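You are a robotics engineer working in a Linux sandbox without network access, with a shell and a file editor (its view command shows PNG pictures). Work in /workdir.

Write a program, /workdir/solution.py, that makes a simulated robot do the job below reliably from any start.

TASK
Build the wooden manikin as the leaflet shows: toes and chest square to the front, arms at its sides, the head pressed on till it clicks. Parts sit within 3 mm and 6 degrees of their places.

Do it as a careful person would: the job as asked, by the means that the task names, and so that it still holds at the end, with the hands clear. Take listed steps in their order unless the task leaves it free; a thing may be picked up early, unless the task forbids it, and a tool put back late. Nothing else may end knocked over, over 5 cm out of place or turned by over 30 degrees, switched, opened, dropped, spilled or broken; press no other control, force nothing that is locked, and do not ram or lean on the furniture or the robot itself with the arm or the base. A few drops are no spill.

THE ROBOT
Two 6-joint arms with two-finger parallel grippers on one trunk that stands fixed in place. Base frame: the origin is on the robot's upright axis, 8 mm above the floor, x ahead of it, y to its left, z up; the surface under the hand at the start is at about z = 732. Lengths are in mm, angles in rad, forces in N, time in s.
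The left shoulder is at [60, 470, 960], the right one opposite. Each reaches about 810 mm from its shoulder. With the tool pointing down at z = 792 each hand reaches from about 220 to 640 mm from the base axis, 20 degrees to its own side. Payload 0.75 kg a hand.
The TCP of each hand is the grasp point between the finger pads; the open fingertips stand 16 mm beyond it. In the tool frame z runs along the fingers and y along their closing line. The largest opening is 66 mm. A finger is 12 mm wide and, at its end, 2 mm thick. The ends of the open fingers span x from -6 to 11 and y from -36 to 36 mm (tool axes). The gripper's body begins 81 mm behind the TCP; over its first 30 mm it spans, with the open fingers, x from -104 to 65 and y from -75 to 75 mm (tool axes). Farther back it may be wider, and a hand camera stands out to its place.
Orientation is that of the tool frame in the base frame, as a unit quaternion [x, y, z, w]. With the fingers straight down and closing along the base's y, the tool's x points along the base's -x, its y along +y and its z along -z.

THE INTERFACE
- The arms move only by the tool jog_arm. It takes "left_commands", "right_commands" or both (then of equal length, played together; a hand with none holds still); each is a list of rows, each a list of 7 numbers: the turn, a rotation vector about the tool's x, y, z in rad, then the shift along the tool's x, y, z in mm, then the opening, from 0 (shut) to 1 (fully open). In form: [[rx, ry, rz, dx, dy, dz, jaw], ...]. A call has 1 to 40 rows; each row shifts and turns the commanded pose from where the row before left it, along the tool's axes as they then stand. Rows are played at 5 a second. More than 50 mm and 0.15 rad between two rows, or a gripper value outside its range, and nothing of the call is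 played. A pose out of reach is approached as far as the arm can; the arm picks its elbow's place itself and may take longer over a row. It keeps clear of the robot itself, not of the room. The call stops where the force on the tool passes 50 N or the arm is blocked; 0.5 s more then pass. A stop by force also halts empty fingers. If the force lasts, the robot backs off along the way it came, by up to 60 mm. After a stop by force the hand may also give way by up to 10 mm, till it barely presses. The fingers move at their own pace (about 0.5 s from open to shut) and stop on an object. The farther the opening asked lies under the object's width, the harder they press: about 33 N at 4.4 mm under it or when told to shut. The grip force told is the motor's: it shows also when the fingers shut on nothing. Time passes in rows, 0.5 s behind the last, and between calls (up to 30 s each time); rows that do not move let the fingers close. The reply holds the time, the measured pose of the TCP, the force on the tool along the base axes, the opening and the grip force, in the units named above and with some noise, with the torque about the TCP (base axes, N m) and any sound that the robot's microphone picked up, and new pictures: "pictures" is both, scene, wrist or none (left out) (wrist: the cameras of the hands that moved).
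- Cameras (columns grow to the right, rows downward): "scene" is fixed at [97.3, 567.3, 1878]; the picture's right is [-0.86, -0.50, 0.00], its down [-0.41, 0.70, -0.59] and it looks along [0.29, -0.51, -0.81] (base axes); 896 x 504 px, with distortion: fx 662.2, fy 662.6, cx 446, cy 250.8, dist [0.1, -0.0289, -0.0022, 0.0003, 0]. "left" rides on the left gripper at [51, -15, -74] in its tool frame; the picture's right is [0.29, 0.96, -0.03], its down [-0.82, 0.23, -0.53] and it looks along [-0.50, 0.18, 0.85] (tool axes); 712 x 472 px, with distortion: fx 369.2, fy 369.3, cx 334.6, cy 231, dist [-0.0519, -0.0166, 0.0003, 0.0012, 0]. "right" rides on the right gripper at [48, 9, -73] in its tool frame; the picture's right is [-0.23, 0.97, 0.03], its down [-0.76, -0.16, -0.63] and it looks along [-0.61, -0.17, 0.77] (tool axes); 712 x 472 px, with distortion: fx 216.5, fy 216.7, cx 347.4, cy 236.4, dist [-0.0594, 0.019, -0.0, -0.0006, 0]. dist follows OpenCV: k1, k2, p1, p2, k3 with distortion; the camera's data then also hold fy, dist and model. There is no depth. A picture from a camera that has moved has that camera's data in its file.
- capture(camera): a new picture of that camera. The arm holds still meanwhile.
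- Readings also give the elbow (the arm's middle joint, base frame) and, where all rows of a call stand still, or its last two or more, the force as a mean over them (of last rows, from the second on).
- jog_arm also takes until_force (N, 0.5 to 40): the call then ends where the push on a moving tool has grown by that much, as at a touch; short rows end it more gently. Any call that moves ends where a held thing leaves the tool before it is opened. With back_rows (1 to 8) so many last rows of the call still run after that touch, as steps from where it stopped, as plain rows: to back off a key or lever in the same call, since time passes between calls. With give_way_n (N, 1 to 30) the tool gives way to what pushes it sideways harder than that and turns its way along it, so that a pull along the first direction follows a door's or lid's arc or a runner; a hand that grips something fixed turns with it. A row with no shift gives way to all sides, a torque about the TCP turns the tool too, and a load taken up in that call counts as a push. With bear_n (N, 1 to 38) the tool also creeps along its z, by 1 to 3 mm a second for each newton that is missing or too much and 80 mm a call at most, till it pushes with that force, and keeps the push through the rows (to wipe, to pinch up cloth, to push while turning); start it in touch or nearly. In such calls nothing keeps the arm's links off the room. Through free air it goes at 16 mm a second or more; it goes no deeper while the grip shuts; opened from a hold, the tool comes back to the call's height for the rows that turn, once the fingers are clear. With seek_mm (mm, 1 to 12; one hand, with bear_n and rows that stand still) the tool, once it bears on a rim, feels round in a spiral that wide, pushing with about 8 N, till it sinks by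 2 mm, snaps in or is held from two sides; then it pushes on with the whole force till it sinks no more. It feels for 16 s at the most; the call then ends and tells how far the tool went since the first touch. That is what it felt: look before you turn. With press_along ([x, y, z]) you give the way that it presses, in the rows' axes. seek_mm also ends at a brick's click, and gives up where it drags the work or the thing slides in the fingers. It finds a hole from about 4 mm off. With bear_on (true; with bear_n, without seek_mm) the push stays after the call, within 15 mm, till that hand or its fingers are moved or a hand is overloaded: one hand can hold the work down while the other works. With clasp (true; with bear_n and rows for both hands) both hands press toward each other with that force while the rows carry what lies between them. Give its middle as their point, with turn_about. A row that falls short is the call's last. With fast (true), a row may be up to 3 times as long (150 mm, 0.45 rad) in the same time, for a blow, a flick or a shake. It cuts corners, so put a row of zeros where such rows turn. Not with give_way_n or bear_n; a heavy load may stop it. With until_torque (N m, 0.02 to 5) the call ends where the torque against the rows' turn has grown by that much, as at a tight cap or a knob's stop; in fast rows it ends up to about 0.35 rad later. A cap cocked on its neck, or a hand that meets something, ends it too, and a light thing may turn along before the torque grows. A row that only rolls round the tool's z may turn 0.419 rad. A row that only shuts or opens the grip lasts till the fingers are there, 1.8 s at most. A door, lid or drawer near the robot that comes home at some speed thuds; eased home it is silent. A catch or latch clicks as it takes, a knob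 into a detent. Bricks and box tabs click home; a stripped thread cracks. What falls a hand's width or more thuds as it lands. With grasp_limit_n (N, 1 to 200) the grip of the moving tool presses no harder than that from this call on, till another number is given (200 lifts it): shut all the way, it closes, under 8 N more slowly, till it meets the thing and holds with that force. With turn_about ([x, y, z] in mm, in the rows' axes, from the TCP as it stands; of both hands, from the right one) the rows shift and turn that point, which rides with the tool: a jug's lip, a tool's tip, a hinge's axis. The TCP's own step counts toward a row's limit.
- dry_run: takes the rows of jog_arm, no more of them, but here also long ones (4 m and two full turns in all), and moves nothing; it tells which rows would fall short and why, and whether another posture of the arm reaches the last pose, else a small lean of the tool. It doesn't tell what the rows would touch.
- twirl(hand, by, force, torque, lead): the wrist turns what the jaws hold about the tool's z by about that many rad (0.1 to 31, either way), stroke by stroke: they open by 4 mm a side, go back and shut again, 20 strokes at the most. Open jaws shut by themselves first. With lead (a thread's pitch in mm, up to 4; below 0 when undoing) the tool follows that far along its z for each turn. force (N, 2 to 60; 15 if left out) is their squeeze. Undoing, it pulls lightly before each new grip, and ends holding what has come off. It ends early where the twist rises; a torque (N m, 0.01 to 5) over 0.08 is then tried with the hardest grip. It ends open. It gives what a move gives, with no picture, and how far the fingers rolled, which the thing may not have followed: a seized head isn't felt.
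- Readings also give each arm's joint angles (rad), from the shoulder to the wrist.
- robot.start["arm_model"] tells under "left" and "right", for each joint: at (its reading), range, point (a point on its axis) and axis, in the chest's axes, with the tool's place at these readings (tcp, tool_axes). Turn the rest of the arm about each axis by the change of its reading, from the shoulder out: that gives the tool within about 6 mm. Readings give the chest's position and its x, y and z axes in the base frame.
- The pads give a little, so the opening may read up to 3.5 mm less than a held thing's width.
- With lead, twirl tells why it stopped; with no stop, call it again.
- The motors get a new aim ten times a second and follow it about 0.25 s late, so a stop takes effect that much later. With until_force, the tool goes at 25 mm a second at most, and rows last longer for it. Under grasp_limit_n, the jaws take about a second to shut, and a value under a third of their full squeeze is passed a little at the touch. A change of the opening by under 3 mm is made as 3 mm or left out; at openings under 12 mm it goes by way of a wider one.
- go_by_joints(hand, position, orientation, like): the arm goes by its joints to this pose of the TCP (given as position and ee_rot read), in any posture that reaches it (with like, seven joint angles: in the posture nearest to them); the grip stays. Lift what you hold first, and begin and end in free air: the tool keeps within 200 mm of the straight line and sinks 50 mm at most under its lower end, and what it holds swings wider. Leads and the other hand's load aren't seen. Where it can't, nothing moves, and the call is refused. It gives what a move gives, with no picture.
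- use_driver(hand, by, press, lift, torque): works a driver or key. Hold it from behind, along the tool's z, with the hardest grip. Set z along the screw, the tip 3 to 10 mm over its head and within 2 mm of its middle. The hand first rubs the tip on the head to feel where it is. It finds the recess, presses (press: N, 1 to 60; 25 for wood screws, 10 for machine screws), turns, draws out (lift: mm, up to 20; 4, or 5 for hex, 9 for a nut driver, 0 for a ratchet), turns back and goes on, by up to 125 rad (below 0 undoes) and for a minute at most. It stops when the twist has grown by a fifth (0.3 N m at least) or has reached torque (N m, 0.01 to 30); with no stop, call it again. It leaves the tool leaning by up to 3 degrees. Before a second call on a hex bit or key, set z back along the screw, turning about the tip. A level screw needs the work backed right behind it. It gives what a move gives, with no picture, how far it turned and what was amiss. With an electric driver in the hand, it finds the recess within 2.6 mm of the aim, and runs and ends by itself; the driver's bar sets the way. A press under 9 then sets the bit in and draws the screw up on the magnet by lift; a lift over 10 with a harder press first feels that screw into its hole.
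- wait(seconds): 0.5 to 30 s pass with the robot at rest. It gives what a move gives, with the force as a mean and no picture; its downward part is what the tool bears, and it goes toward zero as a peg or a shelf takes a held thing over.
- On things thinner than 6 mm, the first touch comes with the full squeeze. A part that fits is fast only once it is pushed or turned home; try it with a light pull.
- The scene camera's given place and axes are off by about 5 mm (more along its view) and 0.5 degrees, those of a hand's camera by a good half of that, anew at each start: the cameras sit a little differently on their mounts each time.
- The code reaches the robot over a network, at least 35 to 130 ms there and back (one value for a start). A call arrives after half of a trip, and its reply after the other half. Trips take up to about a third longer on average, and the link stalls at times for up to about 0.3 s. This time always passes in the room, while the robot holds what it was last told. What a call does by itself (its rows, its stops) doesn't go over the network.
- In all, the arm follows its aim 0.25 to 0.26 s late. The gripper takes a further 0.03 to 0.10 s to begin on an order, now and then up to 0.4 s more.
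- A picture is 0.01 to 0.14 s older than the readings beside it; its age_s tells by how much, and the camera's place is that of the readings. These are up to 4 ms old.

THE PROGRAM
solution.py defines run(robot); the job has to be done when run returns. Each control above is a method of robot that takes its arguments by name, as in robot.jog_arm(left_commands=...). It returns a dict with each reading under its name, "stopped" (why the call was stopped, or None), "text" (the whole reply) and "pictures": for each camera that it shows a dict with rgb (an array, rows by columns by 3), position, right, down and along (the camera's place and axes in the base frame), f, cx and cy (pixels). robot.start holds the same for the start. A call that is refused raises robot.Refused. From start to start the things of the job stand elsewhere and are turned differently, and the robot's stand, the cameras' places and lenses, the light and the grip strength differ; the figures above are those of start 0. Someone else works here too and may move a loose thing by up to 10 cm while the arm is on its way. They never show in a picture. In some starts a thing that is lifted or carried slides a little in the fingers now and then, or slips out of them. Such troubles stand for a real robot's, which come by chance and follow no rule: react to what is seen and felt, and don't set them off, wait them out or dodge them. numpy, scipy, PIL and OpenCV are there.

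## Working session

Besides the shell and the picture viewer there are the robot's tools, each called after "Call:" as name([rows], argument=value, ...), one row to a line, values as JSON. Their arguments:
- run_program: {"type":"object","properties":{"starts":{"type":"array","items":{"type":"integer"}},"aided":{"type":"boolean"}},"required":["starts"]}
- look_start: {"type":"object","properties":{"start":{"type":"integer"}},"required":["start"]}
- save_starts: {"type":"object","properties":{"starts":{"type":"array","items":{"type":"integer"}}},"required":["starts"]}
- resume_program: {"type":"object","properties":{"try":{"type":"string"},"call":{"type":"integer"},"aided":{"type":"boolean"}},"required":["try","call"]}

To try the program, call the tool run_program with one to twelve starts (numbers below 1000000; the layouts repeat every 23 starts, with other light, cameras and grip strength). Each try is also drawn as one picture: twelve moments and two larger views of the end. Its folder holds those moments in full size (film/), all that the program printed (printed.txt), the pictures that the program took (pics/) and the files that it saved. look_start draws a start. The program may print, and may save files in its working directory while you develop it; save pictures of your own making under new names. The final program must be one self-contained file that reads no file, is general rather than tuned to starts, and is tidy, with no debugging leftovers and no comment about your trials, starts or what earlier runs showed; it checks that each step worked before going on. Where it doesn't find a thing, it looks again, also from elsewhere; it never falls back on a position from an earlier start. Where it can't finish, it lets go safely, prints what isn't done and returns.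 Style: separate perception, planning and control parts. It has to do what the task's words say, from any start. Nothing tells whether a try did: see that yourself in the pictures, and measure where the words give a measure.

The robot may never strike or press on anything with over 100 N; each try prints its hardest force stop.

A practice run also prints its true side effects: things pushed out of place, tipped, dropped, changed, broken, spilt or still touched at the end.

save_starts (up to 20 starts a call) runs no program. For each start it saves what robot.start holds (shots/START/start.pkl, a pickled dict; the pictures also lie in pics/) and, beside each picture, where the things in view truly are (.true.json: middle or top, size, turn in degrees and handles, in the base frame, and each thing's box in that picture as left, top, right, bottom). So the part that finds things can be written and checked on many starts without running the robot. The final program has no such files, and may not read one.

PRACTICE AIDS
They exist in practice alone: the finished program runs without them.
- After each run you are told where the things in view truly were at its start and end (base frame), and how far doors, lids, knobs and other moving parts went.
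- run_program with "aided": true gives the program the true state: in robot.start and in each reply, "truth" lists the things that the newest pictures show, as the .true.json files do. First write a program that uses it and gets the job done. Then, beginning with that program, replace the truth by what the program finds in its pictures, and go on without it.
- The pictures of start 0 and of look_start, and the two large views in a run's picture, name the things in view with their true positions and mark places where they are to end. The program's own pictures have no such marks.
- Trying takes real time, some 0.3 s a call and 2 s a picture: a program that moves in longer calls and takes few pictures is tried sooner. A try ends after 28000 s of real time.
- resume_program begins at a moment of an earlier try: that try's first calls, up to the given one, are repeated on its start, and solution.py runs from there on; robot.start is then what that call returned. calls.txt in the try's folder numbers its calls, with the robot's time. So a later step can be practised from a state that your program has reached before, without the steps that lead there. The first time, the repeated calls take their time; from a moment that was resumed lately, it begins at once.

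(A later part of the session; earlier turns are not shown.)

View /workdir/tmp/m1.png

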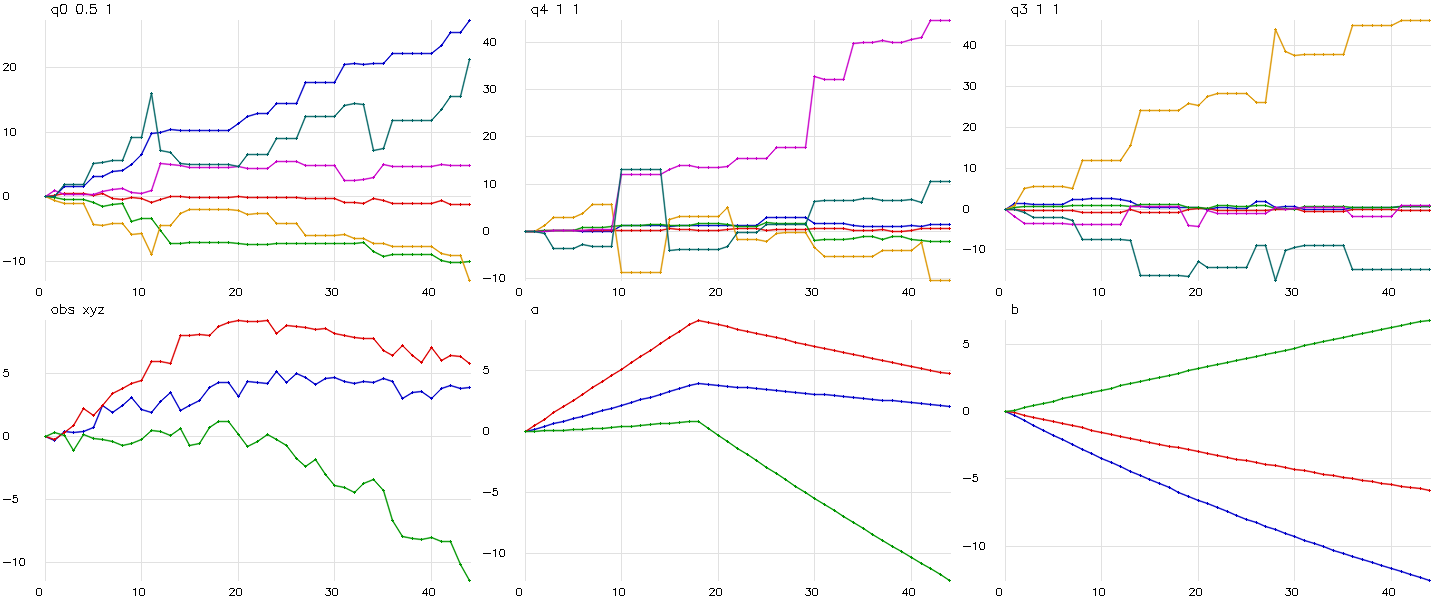

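```bash
cd /workdir && ls -la src tmp runs | head -100 && cat build.sh
```

```text
runs:
total 68
drwxr-xr-x 17 agent agent 4096 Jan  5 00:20 .
drwxr-xr-x  9 agent agent 4096 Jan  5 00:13 ..
drwxr-xr-x  4 agent agent 4096 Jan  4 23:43 004_start0
drwxr-xr-x  4 agent agent 4096 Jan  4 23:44 005_start18
drwxr-xr-x  4 agent agent 4096 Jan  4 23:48 006_start4
drwxr-xr-x  4 agent agent 4096 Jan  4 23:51 007_start0
drwxr-xr-x  4 agent agent 4096 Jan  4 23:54 008_start1
drwxr-xr-x  4 agent agent 4096 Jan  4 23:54 008_start3
drwxr-xr-x  4 agent agent 4096 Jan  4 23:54 008_start37
drwxr-xr-x  4 agent agent 4096 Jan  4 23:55 008_start38
drwxr-xr-x  4 agent agent 4096 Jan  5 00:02 009_start1
drwxr-xr-x  4 agent agent 4096 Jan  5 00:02 009_start12
drwxr-xr-x  4 agent agent 4096 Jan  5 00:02 009_start17
drwxr-xr-x  4 agent agent 4096 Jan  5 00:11 010_start10
drwxr-xr-x  4 agent agent 4096 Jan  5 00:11 010_start8
drwxr-xr-x  4 agent agent 4096 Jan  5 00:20 011_start1
drwxr-xr-x  4 agent agent 4096 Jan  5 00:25 012_start0

src:
total 60
drwxr-xr-x 2 agent agent 4096 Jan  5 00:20 .
drwxr-xr-x 9 agent agent 4096 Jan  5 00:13 ..
-rw-r--r-- 1 agent agent 3589 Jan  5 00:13 00_head.py
-rw-r--r-- 1 agent agent 4076 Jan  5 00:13 10_kinematics.py
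-rw-r--r-- 1 agent agent   20 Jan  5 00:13 20_shapes.py
-rw-r--r-- 1 agent agent 8048 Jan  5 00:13 30_views.py
-rw-r--r-- 1 agent agent 8534 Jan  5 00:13 50_control.py
-rw-r--r-- 1 agent agent 1824 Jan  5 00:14 dev_common.py
-rw-r--r-- 1 agent agent 1619 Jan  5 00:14 e7.py
-rw-r--r-- 1 agent agent  756 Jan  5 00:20 e8.py
-rw-r--r-- 1 agent agent 4512 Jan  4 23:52 x_base.py

tmp:
total 9640
drwxr-xr-x 2 agent agent    4096 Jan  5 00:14 .
drwxr-xr-x 9 agent agent    4096 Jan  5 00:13 ..
-rw-r--r-- 1 agent agent    4865 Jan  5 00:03 ba.py
-rw-r--r-- 1 agent agent 3364583 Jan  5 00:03 ba1.pkl
-rw-r--r-- 1 agent agent 3058511 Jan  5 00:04 ba12.pkl
-rw-r--r-- 1 agent agent 3224015 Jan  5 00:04 ba17.pkl
-rw-r--r-- 1 agent agent     565 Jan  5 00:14 dev.py
-rw-r--r-- 1 agent agent    2738 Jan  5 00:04 kfit.py
-rw-r--r-- 1 agent agent     676 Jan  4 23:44 kin0.py
-rw-r--r-- 1 agent agent   24267 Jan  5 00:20 lib.py
-rw-r--r-- 1 agent agent  141445 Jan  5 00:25 m1.png
-rw-r--r-- 1 agent agent     630 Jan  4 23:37 mont.py
-rw-r--r-- 1 agent agent    1283 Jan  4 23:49 plot.py
-rw-r--r-- 1 agent agent    1669 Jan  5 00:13 t_cal.py
-rw-r--r-- 1 agent agent     304 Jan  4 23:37 truth.py
-rw-r--r-- 1 agent agent    1000 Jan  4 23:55 v1.py
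#!/bin/bash
# build.sh [extra files...]  -> solution.py ; also lib.py without extras
cd /workdir; cat src/[0-9]*.py > tmp/lib.py; cat src/[0-9]*.py "$@" > solution.py; python3 -c "import ast;ast.parse(open('/workdir/solution.py').read())"
```

```bash
cd /workdir && cat src/00_head.py src/10_kinematics.py src/20_shapes.py
```

```text
"""Builds the wooden manikin with two arms.

The program calibrates both arms from their own pictures, finds the board, the plinth and the
parts by fitting their shapes to those pictures, and then threads one part after the other onto
its pin while the free hand watches from the side.

Sections: geometry, kinematics, shapes, perception, planning, control, the job.
Lengths are in mm and angles in rad; a pose is a 4 x 4 matrix in the base frame.
"""
import functools
import itertools
from dataclasses import dataclass, field

import cv2
import numpy as np
from scipy import ndimage
from scipy.spatial.transform import Rotation

SIDES = ("left", "right")
UP = np.array([0.0, 0.0, 1.0])
DEG = np.pi / 180


class Trouble(Exception):
    """A step did not work out; the message tells what was seen or felt."""


# ======================================================================================
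# Geometry
# ======================================================================================

def unit(v):
    v = np.asarray(v, float)
    return v / np.maximum(np.linalg.norm(v, axis=-1, keepdims=True), 1e-12)


def length(v):
    return np.linalg.norm(v, axis=-1)


def angle_between(a, b):
    return np.arccos(np.clip(np.sum(unit(a) * unit(b), axis=-1), -1, 1))


def wrap(angle, period=2 * np.pi):
    return (angle + period / 2) % period - period / 2


def about(axis, angle):
    """Rotation matrices about the coordinate axis 0, 1 or 2."""
    angle = np.asarray(angle, float)
    i, j = (axis + 1) % 3, (axis + 2) % 3
    out = np.zeros(angle.shape + (3, 3))
    out[..., axis, axis] = 1
    out[..., i, i] = out[..., j, j] = np.cos(angle)
    out[..., j, i] = np.sin(angle)
    out[..., i, j] = -np.sin(angle)
    return out


def rotation(vector):
    return cv2.Rodrigues(np.array(vector, float))[0]


def rotation_vector(matrix):
    return Rotation.from_matrix(matrix).as_rotvec()


def swing(a, b):
    """The smallest rotation that takes direction a to direction b."""
    return rotation(unit(np.cross(a, b)) * angle_between(a, b))


def pose_of(turn=np.eye(3), place=(0, 0, 0)):
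    turn, place = np.asarray(turn, float), np.asarray(place, float)
    out = np.zeros(np.broadcast_shapes(turn.shape[:-2], place.shape[:-1]) + (4, 4))
    out[..., :3, :3], out[..., :3, 3], out[..., 3, 3] = turn, place, 1
    return out


def shift(offset):
    return pose_of(place=offset)


def spin(angle):
    return pose_of(about(2, angle))


def inverse(pose):
    back = np.swapaxes(pose[..., :3, :3], -1, -2)
    return pose_of(back, -(back @ pose[..., :3, 3:])[..., 0])


def apply(pose, points):
    """Points given in a pose's frame, in the outer frame; a stack of poses gives a stack."""
    if pose.ndim == 2:
        return points @ pose[:3, :3].T + pose[:3, 3]
    return points @ np.swapaxes(pose[..., :3, :3], -1, -2) + pose[..., None, :3, 3]


def nudged(pose, twist):
    """A pose turned about its own origin and shifted, both in base axes."""
    return pose_of(rotation(twist[:3]) @ pose[:3, :3], pose[:3, 3] + twist[3:])


def twist_between(start, end):
    return np.r_[rotation_vector(end[:3, :3] @ start[:3, :3].T), end[:3, 3] - start[:3, 3]]


def heading(pose):
    return np.arctan2(pose[1, 0], pose[0, 0])


def straight_line(start, end, step, turn=0.05):
    """Poses from just after start to end, at most one step and one turn apart."""
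    twist = twist_between(start, end)
    count = max(1, int(np.ceil(max(length(twist[3:]) / step, length(twist[:3]) / turn))))
    return np.array([nudged(start, twist * (k + 1) / count) for k in range(count)])


# ======================================================================================
# Kinematics
# ======================================================================================

class Chain:
    """One arm: waist, shoulder, elbow and a three-joint wrist.

    Joint values are those that the motors read. The true angles differ from them by constant
    offsets, which the calibration finds; "read" poses leave them out, as the robot itself does.
    """
    MOTORS = [0, 1, 3, 4, 5, 6]

    def __init__(self, model, chest):
        points = np.array(model["point"], float) + chest
        hand = np.sign(model["axis"][0][2])
        self.signs = np.array([hand, 1, 1, hand, 1, hand])
        self.low, self.high = np.sort(np.array(model["range"])[self.MOTORS].T * self.signs, axis=0)
        self.shoulder = points[1]
        self.upper = length(points[3] - points[1])
        self.fore = length(points[5] - points[3])
        self.tool = length(np.array(model["tcp"]) + chest - points[5])
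        self.crank = model["at"][3] - angle_between(points[3] - points[1], points[5] - points[3])
        self.offsets = np.zeros(6)

    def from_reading(self, angles):
        return np.array(angles, float)[self.MOTORS] * self.signs

    def to_reading(self, q):
        return np.insert(q * self.signs, 2, 0.0).tolist()

    def elbow_and_wrist(self, q):
        waist = about(2, q[..., 0])
        elbow = self.shoulder + self.upper * (waist @ about(1, q[..., 1] + self.crank))[..., 2]
        return elbow, elbow + self.fore * (waist @ about(1, q[..., 1] + q[..., 2]))[..., 2]

    def read_pose(self, q):
        turn = (about(2, q[..., 0]) @ about(1, q[..., 1] + q[..., 2])
                @ about(2, q[..., 3]) @ about(1, q[..., 4]) @ about(2, q[..., 5]))
        return pose_of(turn, self.elbow_and_wrist(q)[1] + self.tool * turn[..., 2])

    def pose(self, q):
        return self.read_pose(q + self.offsets)

    def jacobian(self, q, point):
        """Turn of the tool and shift of a point that rides on it, for each joint (6 x 6)."""
        elbow, wrist = self.elbow_and_wrist(q)
        waist = about(2, q[0])
        rolled = waist @ about(1, q[1] + q[2]) @ about(2, q[3])
        axes = np.array([UP, waist[:, 1], waist[:, 1], rolled[:, 2], rolled[:, 1],
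                         (rolled @ about(1, q[4]))[:, 2]])
        pivots = np.array([self.shoulder, self.shoulder, elbow, wrist, wrist, wrist])
        return np.vstack([axes.T, np.cross(axes, point - pivots).T])

    def solve_read(self, pose, bend):
        """Joint values for read poses, with the wrist bent to one side (+1 or -1); else NaN."""
        wrist = pose[..., :3, 3] - self.tool * pose[..., :3, 2] - self.shoulder
        cosine = (length(wrist) ** 2 - self.upper ** 2 - self.fore ** 2) / (2 * self.upper * self.fore)
        fold = np.where(np.abs(cosine) < 1, np.arccos(np.clip(cosine, -1, 1)), np.nan)
        waist = np.arctan2(wrist[..., 1], wrist[..., 0])
        shoulder = (np.arctan2(length(wrist[..., :2]), wrist[..., 2]) - self.crank
                    - np.arctan2(self.fore * np.sin(fold), self.upper + self.fore * np.cos(fold)))
        elbow = fold + self.crank
        rest = np.swapaxes(about(2, waist) @ about(1, shoulder + elbow), -1, -2) @ pose[..., :3, :3]
        return np.stack([waist, shoulder, elbow,
                         np.arctan2(bend * rest[..., 1, 2], bend * rest[..., 0, 2]),
                         bend * np.arccos(np.clip(rest[..., 2, 2], -1, 1)),
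                         np.arctan2(bend * rest[..., 2, 1], -bend * rest[..., 2, 0])], axis=-1)

    def solve(self, pose, bend):
        return self.solve_read(pose, bend) - self.offsets

    def solve_near(self, pose, q):
        """The solution for one pose that lies nearest to q."""
        return min((self.solve(pose, bend) for bend in (1, -1)), key=lambda s: np.abs(s - q).sum())

    def within_limits(self, q, margin=0.06):
        stretched = q[..., 2] < self.crank + 0.22 + margin
        return np.all((q > self.low + margin) & (q < self.high - margin), axis=-1) & ~stretched


FULL_OPENING = 66.0
```

```bash
cd /workdir && cat src/30_views.py src/50_control.py src/dev_common.py src/e7.py src/e8.py tmp/dev.py tmp/truth.py
```

```text
# ======================================================================================
# Perception: pictures and calibration
# ======================================================================================

class View:
    """A picture with its lens and the pose from which it was taken."""

    def __init__(self, picture, side, q=None, width=None):
        self.rgb = np.ascontiguousarray(picture["rgb"], np.uint8)
        self.side, self.q, self.width = side, q, width
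        self.f = float(picture["f"])
        self.focal = np.array([self.f, picture.get("fy", self.f)])
        self.centre = np.array([picture["cx"], picture["cy"]], float)
        self.dist = np.array(picture.get("dist", np.zeros(5)), float)
        axes = np.array([picture["right"], picture["down"], picture["along"]], float).T
        self.told = pose_of(Rotation.from_matrix(axes).as_matrix(), picture["position"])
        self.pose, self.tool = self.told, None

    def place_on(self, chain, mount):
        self.tool = chain.pose(self.q)
        self.pose = self.tool @ mount

    @property
    def eye(self):
        return self.pose[:3, 3]

    def to_pixels(self, local):
        """Pixels of points in the camera's frame; points beside or behind it land far outside."""
        flat = local[..., :2] / np.maximum(local[..., 2:], 1e-3)
        x, y = flat[..., 0], flat[..., 1]
        r2 = np.minimum(x * x + y * y, self.widest ** 2)
        k1, k2, p1, p2, k3 = self.dist.tolist()
        radial = 1 + r2 * (k1 + r2 * (k2 + r2 * k3))
        skew = np.clip(2 * (p1 * y + p2 * x), -0.05, 0.05)
        bent = np.stack([x * (radial + skew) + p2 * r2, y * (radial + skew) + p1 * r2], axis=-1)
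        return np.clip(bent * self.focal.astype(bent.dtype) + self.centre.astype(bent.dtype), -3e4, 3e4)

    def lens_table(self):
        """Undistorted and distorted radii, as far as the lens model rises."""
        radius = np.linspace(0, 4, 2001)
        k1, k2, _, _, k3 = self.dist
        bent = radius * (1 + k1 * radius ** 2 + k2 * radius ** 4 + k3 * radius ** 6)
        count = np.argmax(np.r_[np.diff(bent) < 0.25 * radius[1], True]) + 1
        return radius[:count], bent[:count]

    @property
    def widest(self):
        return float(self.lens_table[0][-1])

    def project(self, points):
        return self.to_pixels(apply(inverse(self.pose).astype(points.dtype), points))

    def local_rays(self, pixels):
        bent = (np.asarray(pixels, float) - self.centre) / self.focal
        radius, table = self.lens_table
        wanted = bent
        for _ in range(3):
            flat = unit(wanted) * np.interp(length(wanted), table, radius)[..., None]
            rays = np.concatenate([flat, np.ones_like(flat[..., :1])], axis=-1)
            wanted = wanted + bent - (self.to_pixels(rays) - self.centre) / self.focal
        return unit(rays)

    def rays(self, pixels):
        return self.local_rays(pixels) @ self.pose[:3, :3].T

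    def shows(self, pixels, border=3):
        """Which pixels lie inside the picture, where the lens model holds."""
        rows, columns = self.rgb.shape[:2]
        inside = np.all((pixels >= border) & (pixels < [columns - border, rows - border]), axis=-1)
        return inside & (length((pixels - self.centre) / self.focal) < 0.97 * self.lens_table[1][-1])


def find_features(view):
    """Rays and descriptors of the picture's corners and blobs, leaving out the black robot."""
    bright = cv2.erode((cv2.blur(view.rgb.max(axis=2), (5, 5)) > 75).astype(np.uint8), np.ones((3, 3)))
    robot = cv2.morphologyEx(1 - bright, cv2.MORPH_OPEN, np.ones((17, 17)))
    sift = cv2.SIFT_create(1000, contrastThreshold=0.025, enable_precise_upscale=True)
    keys, codes = sift.detectAndCompute(cv2.cvtColor(view.rgb, cv2.COLOR_RGB2GRAY),
                                        1 - cv2.dilate(robot, np.ones((13, 13))))
    if len(keys) < 2:
        return np.zeros((0, 3)), np.zeros((0, 128), np.float32)
    pixels = np.array([key.pt for key in keys])
    keep = view.shows(pixels)
    return view.local_rays(pixels[keep]), np.sqrt(codes / codes.sum(axis=1, keepdims=True))[keep]


def match_views(views):
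    """For features seen twice: the two views' numbers and the rays in each camera's frame."""
    features = [find_features(view) for view in views]
    found = []
    for i, j in itertools.combinations(range(len(views)), 2):
        likeness = features[i][1] @ features[j][1].T
        if min(likeness.shape) < 2:
            continue
        own, partner = np.arange(len(likeness)), likeness.argmax(axis=1)
        best, mutual = likeness[own, partner], likeness.argmax(axis=0)[partner] == own
        likeness[own, partner] = 0
        good = mutual & (1 - best < 0.55 * (1 - likeness.max(axis=1)))
        if good.sum() >= 12:
            found.append((np.full(good.sum(), i), np.full(good.sum(), j),
                          features[i][0][good], features[j][0][partner[good]]))
    if not found:
        raise Trouble("the pictures share no features")
    return [np.concatenate(column) for column in zip(*found)]


def calibrate(views, chains):
    """Finds the joints' offsets and the cameras' mounts at which the rays to each feature meet.

    Sets the offsets and the views' poses. Returns the mounts and the features' places.
    """
    first, second, rays_a, rays_b = match_views(views)
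    focal = np.array([view.f for view in views])
    told = {}
    for side, chain in chains.items():
        mounts = np.array([inverse(chain.read_pose(v.q)) @ v.told for v in views if v.side == side])
        told[side] = pose_of(Rotation.from_matrix(mounts[:, :3, :3]).mean().as_matrix(), mounts[:, :3, 3].mean(axis=0))
    spread = np.tile([0.015, 0.012, 0.015, 0.06, 0.015, 0.06] + [0.004] * 3 + [3.0] * 3, len(chains))

    def mounts_for(values):
        return {side: nudged(told[side], own[6:]) for side, own in zip(chains, values.reshape(-1, 12))}

    def lines(values):
        mounts = mounts_for(values)
        for chain, own in zip(chains.values(), values.reshape(-1, 12)):
            chain.offsets = own[:6].copy()
        for view in views:
            view.place_on(chains[view.side], mounts[view.side])
        poses = np.array([view.pose for view in views])
        return (poses[first, :3, 3], np.einsum("nij,nj->ni", poses[first, :3, :3], rays_a),
                poses[second, :3, 3], np.einsum("nij,nj->ni", poses[second, :3, :3], rays_b))

    def misses(values):
        eye_a, a, eye_b, b = lines(values)
        across_a, across_b = np.cross(eye_b - eye_a, a), np.cross(eye_b - eye_a, b)
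        scale = np.hypot(length(across_b) / focal[first], length(across_a) / focal[second])
        return np.sum(across_a * b, axis=1) / np.maximum(scale, 0.05)

    values = np.zeros(len(spread))
    for tolerance in (20, 10, 5, 3, 2, 1, 0.7, 0.5, 0.5, 0.5, 0.5):
        miss = misses(values)
        slope = np.stack([misses(values + 1e-3 * row) - miss for row in np.diag(spread)], axis=1) * 1e3
        weight = 0.25 / (tolerance * (1 + (miss / tolerance) ** 2)) ** 2
        values -= spread * np.linalg.solve((slope.T * weight) @ slope + np.eye(len(spread)),
                                           (slope.T * weight) @ miss + values / spread)
    meeting = np.abs(misses(values)) < 0.5
    if meeting.mean() < 0.3:
        raise Trouble("the pictures do not agree on the arms' calibration")
    return mounts_for(values), landmarks(*(part[meeting] for part in lines(values)))


def landmarks(eye_a, a, eye_b, b):
    """Places at which several well-spread pairs of rays meet."""
    normal = np.cross(a, b)
    reach = np.sum(np.cross(eye_b - eye_a, b) * normal, axis=1) / np.maximum(length(normal) ** 2, 1e-9)
    points = (eye_a + reach[:, None] * a)[(length(normal) > 0.15) & (reach > 100) & (reach < 1200)]
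    _, cell, count = np.unique(np.floor(points / 8), axis=0, return_inverse=True, return_counts=True)
    means = np.stack([np.bincount(cell, column) / count for column in points.T], axis=1)
    return means[count >= 4]


# ======================================================================================
# Control
# ======================================================================================

class Arm:
    """Moves one arm in joint space and makes up for the sag and friction of its joints."""
    ROW_SHIFT, ROW_TURN, ROWS = 46.0, 0.14, 40

    def __init__(self, rig, side):
        self.rig, self.side = rig, side
        start = rig.robot.start
        self.chain = Chain(start["arm_model"][side], np.array(start["chest position"], float))
        self.take_reading(start)
        self.jaw = float(np.clip(self.width / FULL_OPENING, 0, 1))
        self.way = np.ones(6)       # the direction in which each joint last moved
        self.aim = None             # joint values of the commanded pose, when known
        self.mount = None           # the camera's pose on the tool

    def take_reading(self, reply):
        """Merges the coarse joint angles with the finer reading of the tool's pose."""
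        side = self.side
        q = self.chain.from_reading(reply[f"{side}_joint angles"])
        read = pose_of(Rotation.from_quat(reply[f"{side}_ee_rot"]).as_matrix(), reply[f"{side}_position"])
        weight = 1 / np.repeat([7e-4, 0.1], 3)
        rows = np.vstack([weight[:, None] * self.chain.jacobian(q, read[:3, 3]), np.eye(6) / 6e-4])
        gap = np.r_[weight * twist_between(self.chain.read_pose(q), read), np.zeros(6)]
        self.q = q + np.linalg.lstsq(rows, gap, rcond=None)[0]
        self.width = reply[f"{side}_grip_width"]
        self.force = np.array(reply.get(f"{side}_mean force", reply[f"{side}_ft_force"]), float)

    @property
    def pose(self):
        return self.chain.pose(self.q)

    def lead(self, q, way):
        """How far the command has to be ahead of joints that move in the given directions."""
        load = 6.4 * np.sin(q[1] + self.chain.crank) + 3.4 * np.sin(q[1] + q[2])
        sag = np.array([0, 2.3 + 3.25 * load, 6.5, 0.5, 1.5, 0])
        friction = np.array([2.4, 7.2 + 1.85 * abs(load), 7.5, 3.5, 4.0, 3.0])
        return (way * friction - sag) * 1e-3

    def anchor(self, q):
        """Goes to q by the robot's own joint move, after which the commanded pose is known."""
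        self.way = np.where(np.abs(q - self.q) > 0.01, np.sign(q - self.q), 0)
        aim = q + self.lead(q, self.way)
        pose = self.chain.read_pose(aim)
        self.aim = None
        self.rig.call("go_by_joints", hand=self.side, position=pose[:3, 3].tolist(),
                      orientation=Rotation.from_matrix(pose[:3, :3]).as_quat().tolist(),
                      like=self.chain.to_reading(aim))
        self.aim = aim

    def send(self, aims, **options):
        """Plays joint commands as rows, split up where they are too far apart for one row."""
        rows, last = [], self.aim
        for aim in aims:
            twist = twist_between(self.chain.read_pose(last), self.chain.read_pose(aim))
            count = 1 + int(max(length(twist[3:]) / self.ROW_SHIFT, length(twist[:3]) / self.ROW_TURN))
            poses = self.chain.read_pose(np.linspace(last, aim, count + 1))
            steps = inverse(poses[:-1]) @ poses[1:]
            rows += np.c_[rotation_vector(steps[:, :3, :3]), steps[:, :3, 3], [self.jaw] * count].tolist()
            last = aim
        for first in range(0, len(rows), self.ROWS):
            reply = self.rig.call("jog_arm", **{f"{self.side}_commands": rows[first:first + self.ROWS]}, **options)
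            if reply["stopped"]:
                self.aim, self.way = self.q.copy(), np.zeros(6)
                raise Trouble(f"the {self.side} arm {reply['stopped']}")
        self.aim = last

    def follow(self, path, take_up=False):
        """Leads the joints through the given values.

        With take_up, joints that turn back first get a row of their own to overcome friction.
        """
        aims, last = [], self.q
        stray = self.aim - self.q - self.lead(self.q, self.way)
        for q in path:
            way = np.where(np.abs(q - last) > 1e-6, np.sign(q - last), self.way)
            stray = stray * np.exp(-np.abs(q - last).max() / 0.02)
            stray = np.where(way == self.way, stray, 0.0)
            if take_up and np.any(way[1:3] != self.way[1:3]):
                aims.append(last + self.lead(last, 0.8 * way) + stray)
            aims.append(q + self.lead(q, way) + stray)
            self.way, last = way, q
        self.send(aims)

    def travel(self, waypoints):
        """Moves through free air, straight in joint space from one waypoint to the next."""
        path, last = [], self.q
        for q in waypoints:
            path += list(np.linspace(last, q, 2 + int(np.abs(q - last).max() / 0.07))[1:])
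            last = q
        self.follow(path + [last])
        if np.abs(self.q - last).max() > 0.3:
            self.anchor(last)

    def slide(self, goal, step=3.0):
        """Moves the tool along a straight line."""
        path = [self.q]
        for pose in straight_line(self.pose, goal, step):
            path.append(self.chain.solve_near(pose, path[-1]))
        path = np.array(path)
        if not self.chain.within_limits(path, 0.0).all() or np.abs(np.diff(path, axis=0)).max() > 0.5:
            raise Trouble(f"the {self.side} arm cannot follow a straight line there")
        idle = np.abs(path - self.q).max(axis=0) < 8e-4
        path[:, idle] = self.q[idle]
        self.follow(path[1:], take_up=True)

    def miss(self, goal, point, axis):
        """How far a point of the tool is from its goal: across the axis, along it, and the turn."""
        gap = apply(goal, point) - apply(self.pose, point)
        along = gap @ axis
        return length(gap - along * axis), abs(along), length(twist_between(self.pose, goal)[:3])

    def settle(self, goal, point=(0, 0, 0), axis=UP, within=(0.5, 1.0, 0.012), tries=10):
        """Creeps to a pose in small steps, sparing joints that would have to turn back."""
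        point = np.asarray(point, float)
        weight = np.zeros((6, 6))
        weight[:3, :3] = np.eye(3) / within[2]
        weight[3:, 3:] = np.eye(3) / within[0] + np.outer(axis, axis) * (1 / within[1] - 1 / within[0])
        for _ in range(tries):
            if np.all(np.less(self.miss(goal, point, axis), within)):
                return True
            here = apply(self.pose, point)
            gap = weight @ np.r_[twist_between(self.pose, goal)[:3], apply(goal, point) - here]
            self.follow([self.q + self.best_step(weight @ self.chain.jacobian(self.q + self.chain.offsets, here), gap)])
        return np.all(np.less(self.miss(goal, point, axis), within))

    def best_step(self, effect, gap):
        """The joint step that leaves the least error, counting how roughly each joint answers."""
        onward, back = np.full(6, 5e-4), np.array([1.2, 4.0, 3.0, 1.5, 1.5, 1.5]) * 1e-3
        best = (np.inf, None)
        for moving in itertools.product((False, True), repeat=6):
            moving = np.array(moving)
            if moving.any():
                step = np.zeros(6)
                step[moving] = np.linalg.lstsq(effect[:, moving], gap, rcond=None)[0]
                rough = moving * (np.where(step * self.way > 0, onward, back) + 0.05 * np.abs(step))
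                cost = np.sum((gap - effect @ step) ** 2) + np.sum((effect * rough) ** 2)
                best = min(best, (cost, step), key=lambda entry: entry[0])
        return best[1]

    def set_jaw(self, width, force=200):
        self.jaw = float(np.clip(width / FULL_OPENING, 0, 1))
        self.send([self.aim, self.aim], grasp_limit_n=force)


class Rig:
    """The robot: both arms, the cameras and the microphone."""

    def __init__(self, robot):
        self.robot = robot
        self.arms = {side: Arm(self, side) for side in SIDES}
        self.heard = ""

    def call(self, name, **arguments):
        try:
            reply = getattr(self.robot, name)(**arguments)
        except self.robot.Refused as refusal:
            raise Trouble(f"{name} was refused: {refusal}") from refusal
        if "left_position" in reply:
            for arm in self.arms.values():
                arm.take_reading(reply)
        return reply

    def other(self, arm):
        return self.arms[SIDES[1 - SIDES.index(arm.side)]]

    def look(self, arm):
        view = View(self.call("capture", camera=arm.side)["pictures"][arm.side], arm.side, arm.q, arm.width)
        if arm.mount is not None:
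            view.place_on(arm.chain, arm.mount)
        return view


import pickle, time
np.set_printoptions(precision=2,suppress=True,linewidth=170)
def toolpose(p,az,pit,roll=0): return pose_of(about(2,az)@about(1,np.pi/2+pit)@about(2,roll),p)
def parkq(arm): return arm.chain.solve(toolpose([330,arm.chain.shoulder[1],1080],0,1.4),1)
def dev_survey(rig,n=18):
    rng=np.random.default_rng(0);views=[]
    for arm in rig.arms.values(): arm.anchor(parkq(arm))
    for h,arm in rig.arms.items():
        mount=inverse(pose_of(Rotation.from_quat(rig.robot.start[h+'_ee_rot']).as_matrix(),rig.robot.start[h+'_position']))@View(rig.robot.start['pictures'][h],h).told
        Q=[]
        while len(Q)<n:
            p=np.array([rng.uniform(220,520),rng.uniform(-380,230),rng.uniform(980,1080)])
            d=p-arm.chain.shoulder;az=np.arctan2(d[1],d[0])+rng.uniform(-1.2,1.2)
            M=toolpose(p,az,np.radians(rng.uniform(55,105)),rng.uniform(-.6,.6));q=arm.chain.solve(M,1)
            C=M@mount;v=unit(np.array([550,-80,760])-C[:3,3])
            if arm.chain.within_limits(q) and q[4]>.3 and q[2]>.6 and v@C[:3,2]>0.8: Q.append(q)
        while Q:
            q=Q.pop(int(np.argmin([np.abs(q-arm.q).sum() for q in Q])))
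            arm.travel([q]);views.append(rig.look(arm))
        arm.travel([parkq(arm)])
    m,L=calibrate(views,{h:a.chain for h,a in rig.arms.items()})
    for h in SIDES: rig.arms[h].mount=m[h]
    return views,L
def dump(name,obj):
    def conv(o):
        if isinstance(o,(list,tuple)): return [conv(a) for a in o]
        if isinstance(o,dict): return {k:conv(v) for k,v in o.items()}
        if isinstance(o,(View,Chain)): return {'__c':type(o).__name__,**{k:v for k,v in o.__dict__.items() if isinstance(o,Chain) or k in('rgb','side','q','width','f','focal','centre','dist','told','pose','tool')}}
        return o
    pickle.dump(conv(obj),open(name,'wb'))
def run(robot):
    rig=Rig(robot);views,L=dev_survey(rig)
    l,r=rig.arms['left'],rig.arms['right']
    dump('survey.pkl',(views,L,{h:(a.chain,a.mount) for h,a in rig.arms.items()}))
    rng=np.random.default_rng(0)
    for k in range(8):
        M=toolpose(rng.uniform([330,-200,1020],[450,-50,1060]),rng.uniform(0,1.6),rng.uniform(.7,1.1))
        q=min((r.chain.solve(M,b) for b in(1,-1)),key=lambda q:abs(q[3]))
        r.travel([q]);o=[q,np.array(r.miss(M,np.zeros(3),UP))]
        for j in range(4):
            M=shift([0,0,-8])@M;r.slide(M);o.append(round(r.miss(M,np.zeros(3),UP)[0],2))
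        for j in range(3):
            M=shift([*rng.normal(0,1,2),-1])@M;e=[]
            for i in range(12):
                ok=r.settle(M,within=(.3,1,.015),tries=1);e.append(r.miss(M,np.zeros(3),UP)[0])
                if ok:break
            o.append(np.round(e,1))
        print(*o)
    r.travel([parkq(r)])
    data=[]
    for (rp,raz,rpit),(lp,laz,lpit),jaw in[(([400,-110,1130],0.3,.62),([520,-120,1080],-1.25,0.1),66),(([430,-110,1100],0.3,.62),([470,-120,1070],-1.25,0.1),66),(([430,-110,1100],0.3,.62),([470,-120,1070],-1.25,0.1),20),(([380,-150,1160],0.6,.62),([470,-50,1040],-.9,1.0),66),(([380,-170,1130],0.9,.62),([420,-80,1080],-1.9,0.2),66)]:
        r.anchor(r.chain.solve(toolpose(rp,raz,rpit),1))
        q=l.chain.solve(toolpose(lp,laz,lpit),1);q[5]=-2.9
        l.anchor(q);l.set_jaw(jaw)
        for a in np.linspace(-2.9,2.9,16):
            q[5]=a;l.travel([q.copy()]);data.append((rig.look(r),l.pose,l.width,l.q))
        data.append((rig.look(l),l.pose,l.width,l.q))
    dump('data.pkl',data)
def run(robot):
    rig=Rig(robot)
    for arm in rig.arms.values(): arm.anchor(parkq(arm))
    r=rig.arms['right'];data=[]
    q0=r.chain.solve(toolpose([400,-150,1030],1.2,.9),1)
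    for name,v,d,rows in[('all',[1,1,-1,1,1,1],.2,1),('all',[1,1,-1,1,1,1],.5,1),('all',[1,1,-1,1,1,1],1,1),('all',[1,1,-1,1,1,1],2,1),('all',[1,1,-1,1,1,1],2,10),('all',[1,1,-1,1,1,1],4,1),('q0',[1,0,0,0,0,0],.5,1),('q4',[0,0,0,0,1,0],1,1),('q3',[0,0,0,1,0,0],1,1)]:
        v=np.array(v,float)
        r.travel([q0-.05*v]);r.travel([q0])
        for i in range(45):
            r.send([r.aim+v*d*1e-3*(k+1)/rows for k in range(rows)])
            data.append((f'{name} {d} {rows}',r.aim.copy(),r.q.copy(),r.force,r.chain.read_pose(r.aim),r.pose))
    dump('data.pkl',data)
import sys,pickle,time,glob,os; sys.path.insert(0,'/workdir/tmp')
from lib import *
import lib
from plot import plot,mont
np.set_printoptions(precision=2,suppress=True,linewidth=170)
def load(name):
    def conv(o):
        if isinstance(o,list): return [conv(a) for a in o]
        if isinstance(o,dict):
            if '__c' in o:
                v=object.__new__(getattr(lib,o['__c']));v.__dict__.update({k:conv(a) for k,a in o.items()});return v
            return {k:conv(v) for k,v in o.items()}
        return o
    return conv(pickle.load(open(name,'rb')))
import json,pickle,numpy as np
def things(s):
    seen={}
    for c in ['scene','left','right']:
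        for t in json.load(open(f'/workdir/shots/{s}/pics/000_{c}.true.json'))['things']:
            key=(t['name'],str(t.get('centre',t.get('top'))))
            seen[key]=t
    return list(seen.values())
```

```bash
cd /workdir && ls runs/012_start0 && head -c 1500 runs/012_start0/calls.txt; echo; sed -n 20,24p runs/012_start0/calls.txt; cat tmp/plot.py tmp/mont.py tmp/v1.py
```

```text
calls.txt
data.pkl
film
film.png
pics
printed.txt
solution.py
1 1.9 s go_by_joints
2 3.7 s go_by_joints
3 7.0 s jog_arm
4 8.0 s jog_arm
5 8.8 s jog_arm
6 9.5 s jog_arm
7 10.2 s jog_arm
8 11.0 s jog_arm
9 11.8 s jog_arm
10 12.5 s jog_arm
11 13.2 s jog_arm
12 14.0 s jog_arm
13 14.8 s jog_arm
14 15.5 s jog_arm
15 16.2 s jog_arm
16 17.0 s jog_arm
17 17.7 s jog_arm
18 18.5 s jog_arm
19 19.3 s jog_arm
20 20.1 s jog_arm
21 20.8 s jog_arm
22 21.6 s jog_arm
23 22.3 s jog_arm
24 23.1 s jog_arm
25 23.8 s jog_arm
26 24.6 s jog_arm
27 25.3 s jog_arm
28 26.1 s jog_arm
29 26.8 s jog_arm
30 27.6 s jog_arm
31 28.4 s jog_arm
32 29.1 s jog_arm
33 29.9 s jog_arm
34 30.6 s jog_arm
35 31.4 s jog_arm
36 32.1 s jog_arm
37 32.9 s jog_arm
38 33.7 s jog_arm
39 34.4 s jog_arm
40 35.2 s jog_arm
41 35.9 s jog_arm
42 36.7 s jog_arm
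43 37.4 s jog_arm
44 38.2 s jog_arm
45 38.9 s jog_arm
46 39.7 s jog_arm
47 40.4 s jog_arm
48 41.2 s jog_arm
49 41.9 s jog_arm
50 43.0 s jog_arm
51 44.0 s jog_arm
52 44.8 s jog_arm
53 45.5 s jog_arm
54 46.2 s jog_arm
55 47.0 s jog_arm
56 47.8 s jog_arm
57 48.5 s jog_arm
58 49.2 s jog_arm
59 50.0 s jog_arm
60 50.7 s jog_arm
61 51.5 s jog_arm
62 52.2 s jog_arm
63 53.0 s jog_arm
64 53.7 s jog_arm
65 54.5 s jog_arm
66 55.2 s jog_arm
67 56.0 s jog_arm
68 56.7 s jog_arm
69 57.5 s jog_arm
70 58.2 s jog_arm
71 59.0 s jog_arm
72 59.7 s jog_arm
73 60.5 s jog_arm
74 61.2 s jog_arm
75 62.0 s jog_arm
76 62.7 s jog_arm
77 63.5 s jog_arm
78 64.2 s jog_arm
79 65.0 s jog_arm
80 65.7 s jog_arm
81 66.5 s jog_arm
82 67.2 s jog_arm
83 68.0 s jog_arm
84 68.7 s j
20 20.1 s jog_arm
21 20.8 s jog_arm
22 21.6 s jog_arm
23 22.3 s jog_arm
24 23.1 s jog_arm
import cv2,numpy as np
from mont import mont
COL=[(200,0,0),(0,0,220),(0,150,0),(0,150,220),(200,0,200),(100,100,0),(0,0,0)]
def plot(series,title='',w=400,h=280,line=True,equal=False):
    im=np.full((h,w,3),255,np.uint8)
    X=np.concatenate([np.asarray(s[0],float) for s in series]);Y=np.concatenate([np.asarray(s[1],float) for s in series])
    x0,x1,y0,y1=np.nanmin(X),np.nanmax(X)+1e-9,np.nanmin(Y),np.nanmax(Y)+1e-9
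    if equal:
        k=max((x1-x0)/(w-55),(y1-y0)/(h-40));x1=x0+k*(w-55);y1=y0+k*(h-40)
    P=lambda x,y:(int(45+(x-x0)/(x1-x0)*(w-55)),int(h-20-(y-y0)/(y1-y0)*(h-40)))
    def ticks(a,b):
        s=10**np.floor(np.log10((b-a)/3));s*=[k for k in(1,2,5,10) if (b-a)/(s*k)<9][0];return np.arange(np.ceil(a/s),b/s)*s
    for t in ticks(x0,x1): cv2.line(im,P(t,y0),P(t,y1),(225,)*3);cv2.putText(im,f'{t:.4g}',(P(t,y0)[0]-10,h-5),0,0.35,(0,0,0))
    for t in ticks(y0,y1): cv2.line(im,P(x0,t),P(x1,t),(225,)*3);cv2.putText(im,f'{t:.4g}',(2,P(x0,t)[1]+3),0,0.35,(0,0,0))
    for k,s in enumerate(series):
        pts=[P(a,b) for a,b in zip(*s[:2]) if np.isfinite(a+b)]
        if line: cv2.polylines(im,[np.array(pts)],False,COL[k%7],1,cv2.LINE_AA)
        for p in pts: cv2.circle(im,p,1,COL[k%7],-1)
    cv2.putText(im,title,(50,13),0,0.45,(0,0,0))
    return im
import cv2, numpy as np, sys
def mont(files, cols, out, scale=1.0):
    ims=[cv2.imread(f) if isinstance(f,str) else f for f in files]
    ims=[cv2.resize(i,None,fx=scale,fy=scale,interpolation=cv2.INTER_AREA if scale<1 else cv2.INTER_CUBIC) for i in ims]
    h=max(i.shape[0] for i in ims); w=max(i.shape[1] for i in ims)
    rows=(len(ims)+cols-1)//cols
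    M=np.zeros((rows*h,cols*w,3),np.uint8)
    for k,i in enumerate(ims):
        M[(k//cols)*h:(k//cols)*h+i.shape[0],(k%cols)*w:(k%cols)*w+i.shape[1]]=i
    cv2.imwrite(out,M)
if __name__=='__main__':
    mont(sys.argv[4:],int(sys.argv[2]),sys.argv[1],float(sys.argv[3]))
import sys,pickle,glob; sys.path.insert(0,'tmp');sys.path.insert(0,'src')
from plot import *
from x_base import *
def camT(p): return T(Rot.from_matrix(np.array([p['right'],p['down'],p['along']]).T).as_matrix(),p['position'])
def virt(p,at,mm=90,px=360,C=None):
    C=camT(p) if C is None else C
    a=np.array(at)-C[:3,3];d=np.linalg.norm(a);a=a/d
    dn=unit(np.array([0,0,-1])+a*a[2]);V=np.array([np.cross(dn,a),dn,a])
    K=np.array([[p['f'],0,p['cx']],[0,p['fy'],p['cy']],[0,0,1]]);f=px*d/mm
    m1,m2=cv2.initUndistortRectifyMap(K,p['dist'],V@C[:3,:3],np.array([[f,0,px/2],[0,f,px/2],[0,0,1]]),(px,px),cv2.CV_32F)
    return cv2.remap(p['rgb'][...,::-1].copy(),m1,m2,cv2.INTER_CUBIC)
if __name__=='__main__':
  ims=[]
  for s in sys.argv[1:]:
    for k,(t,pit,daz,z,P,q,pic) in enumerate(pickle.load(open(f'runs/008_start{s}/data.pkl','rb'))):
        im=virt(pic,[*t['centre'][:2],z],85,280)
        cv2.putText(im,f'{s}:{k}',(3,12),0,0.45,(255,0,0));ims.append(im)
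  mont(ims,6,'tmp/m1.png')
```

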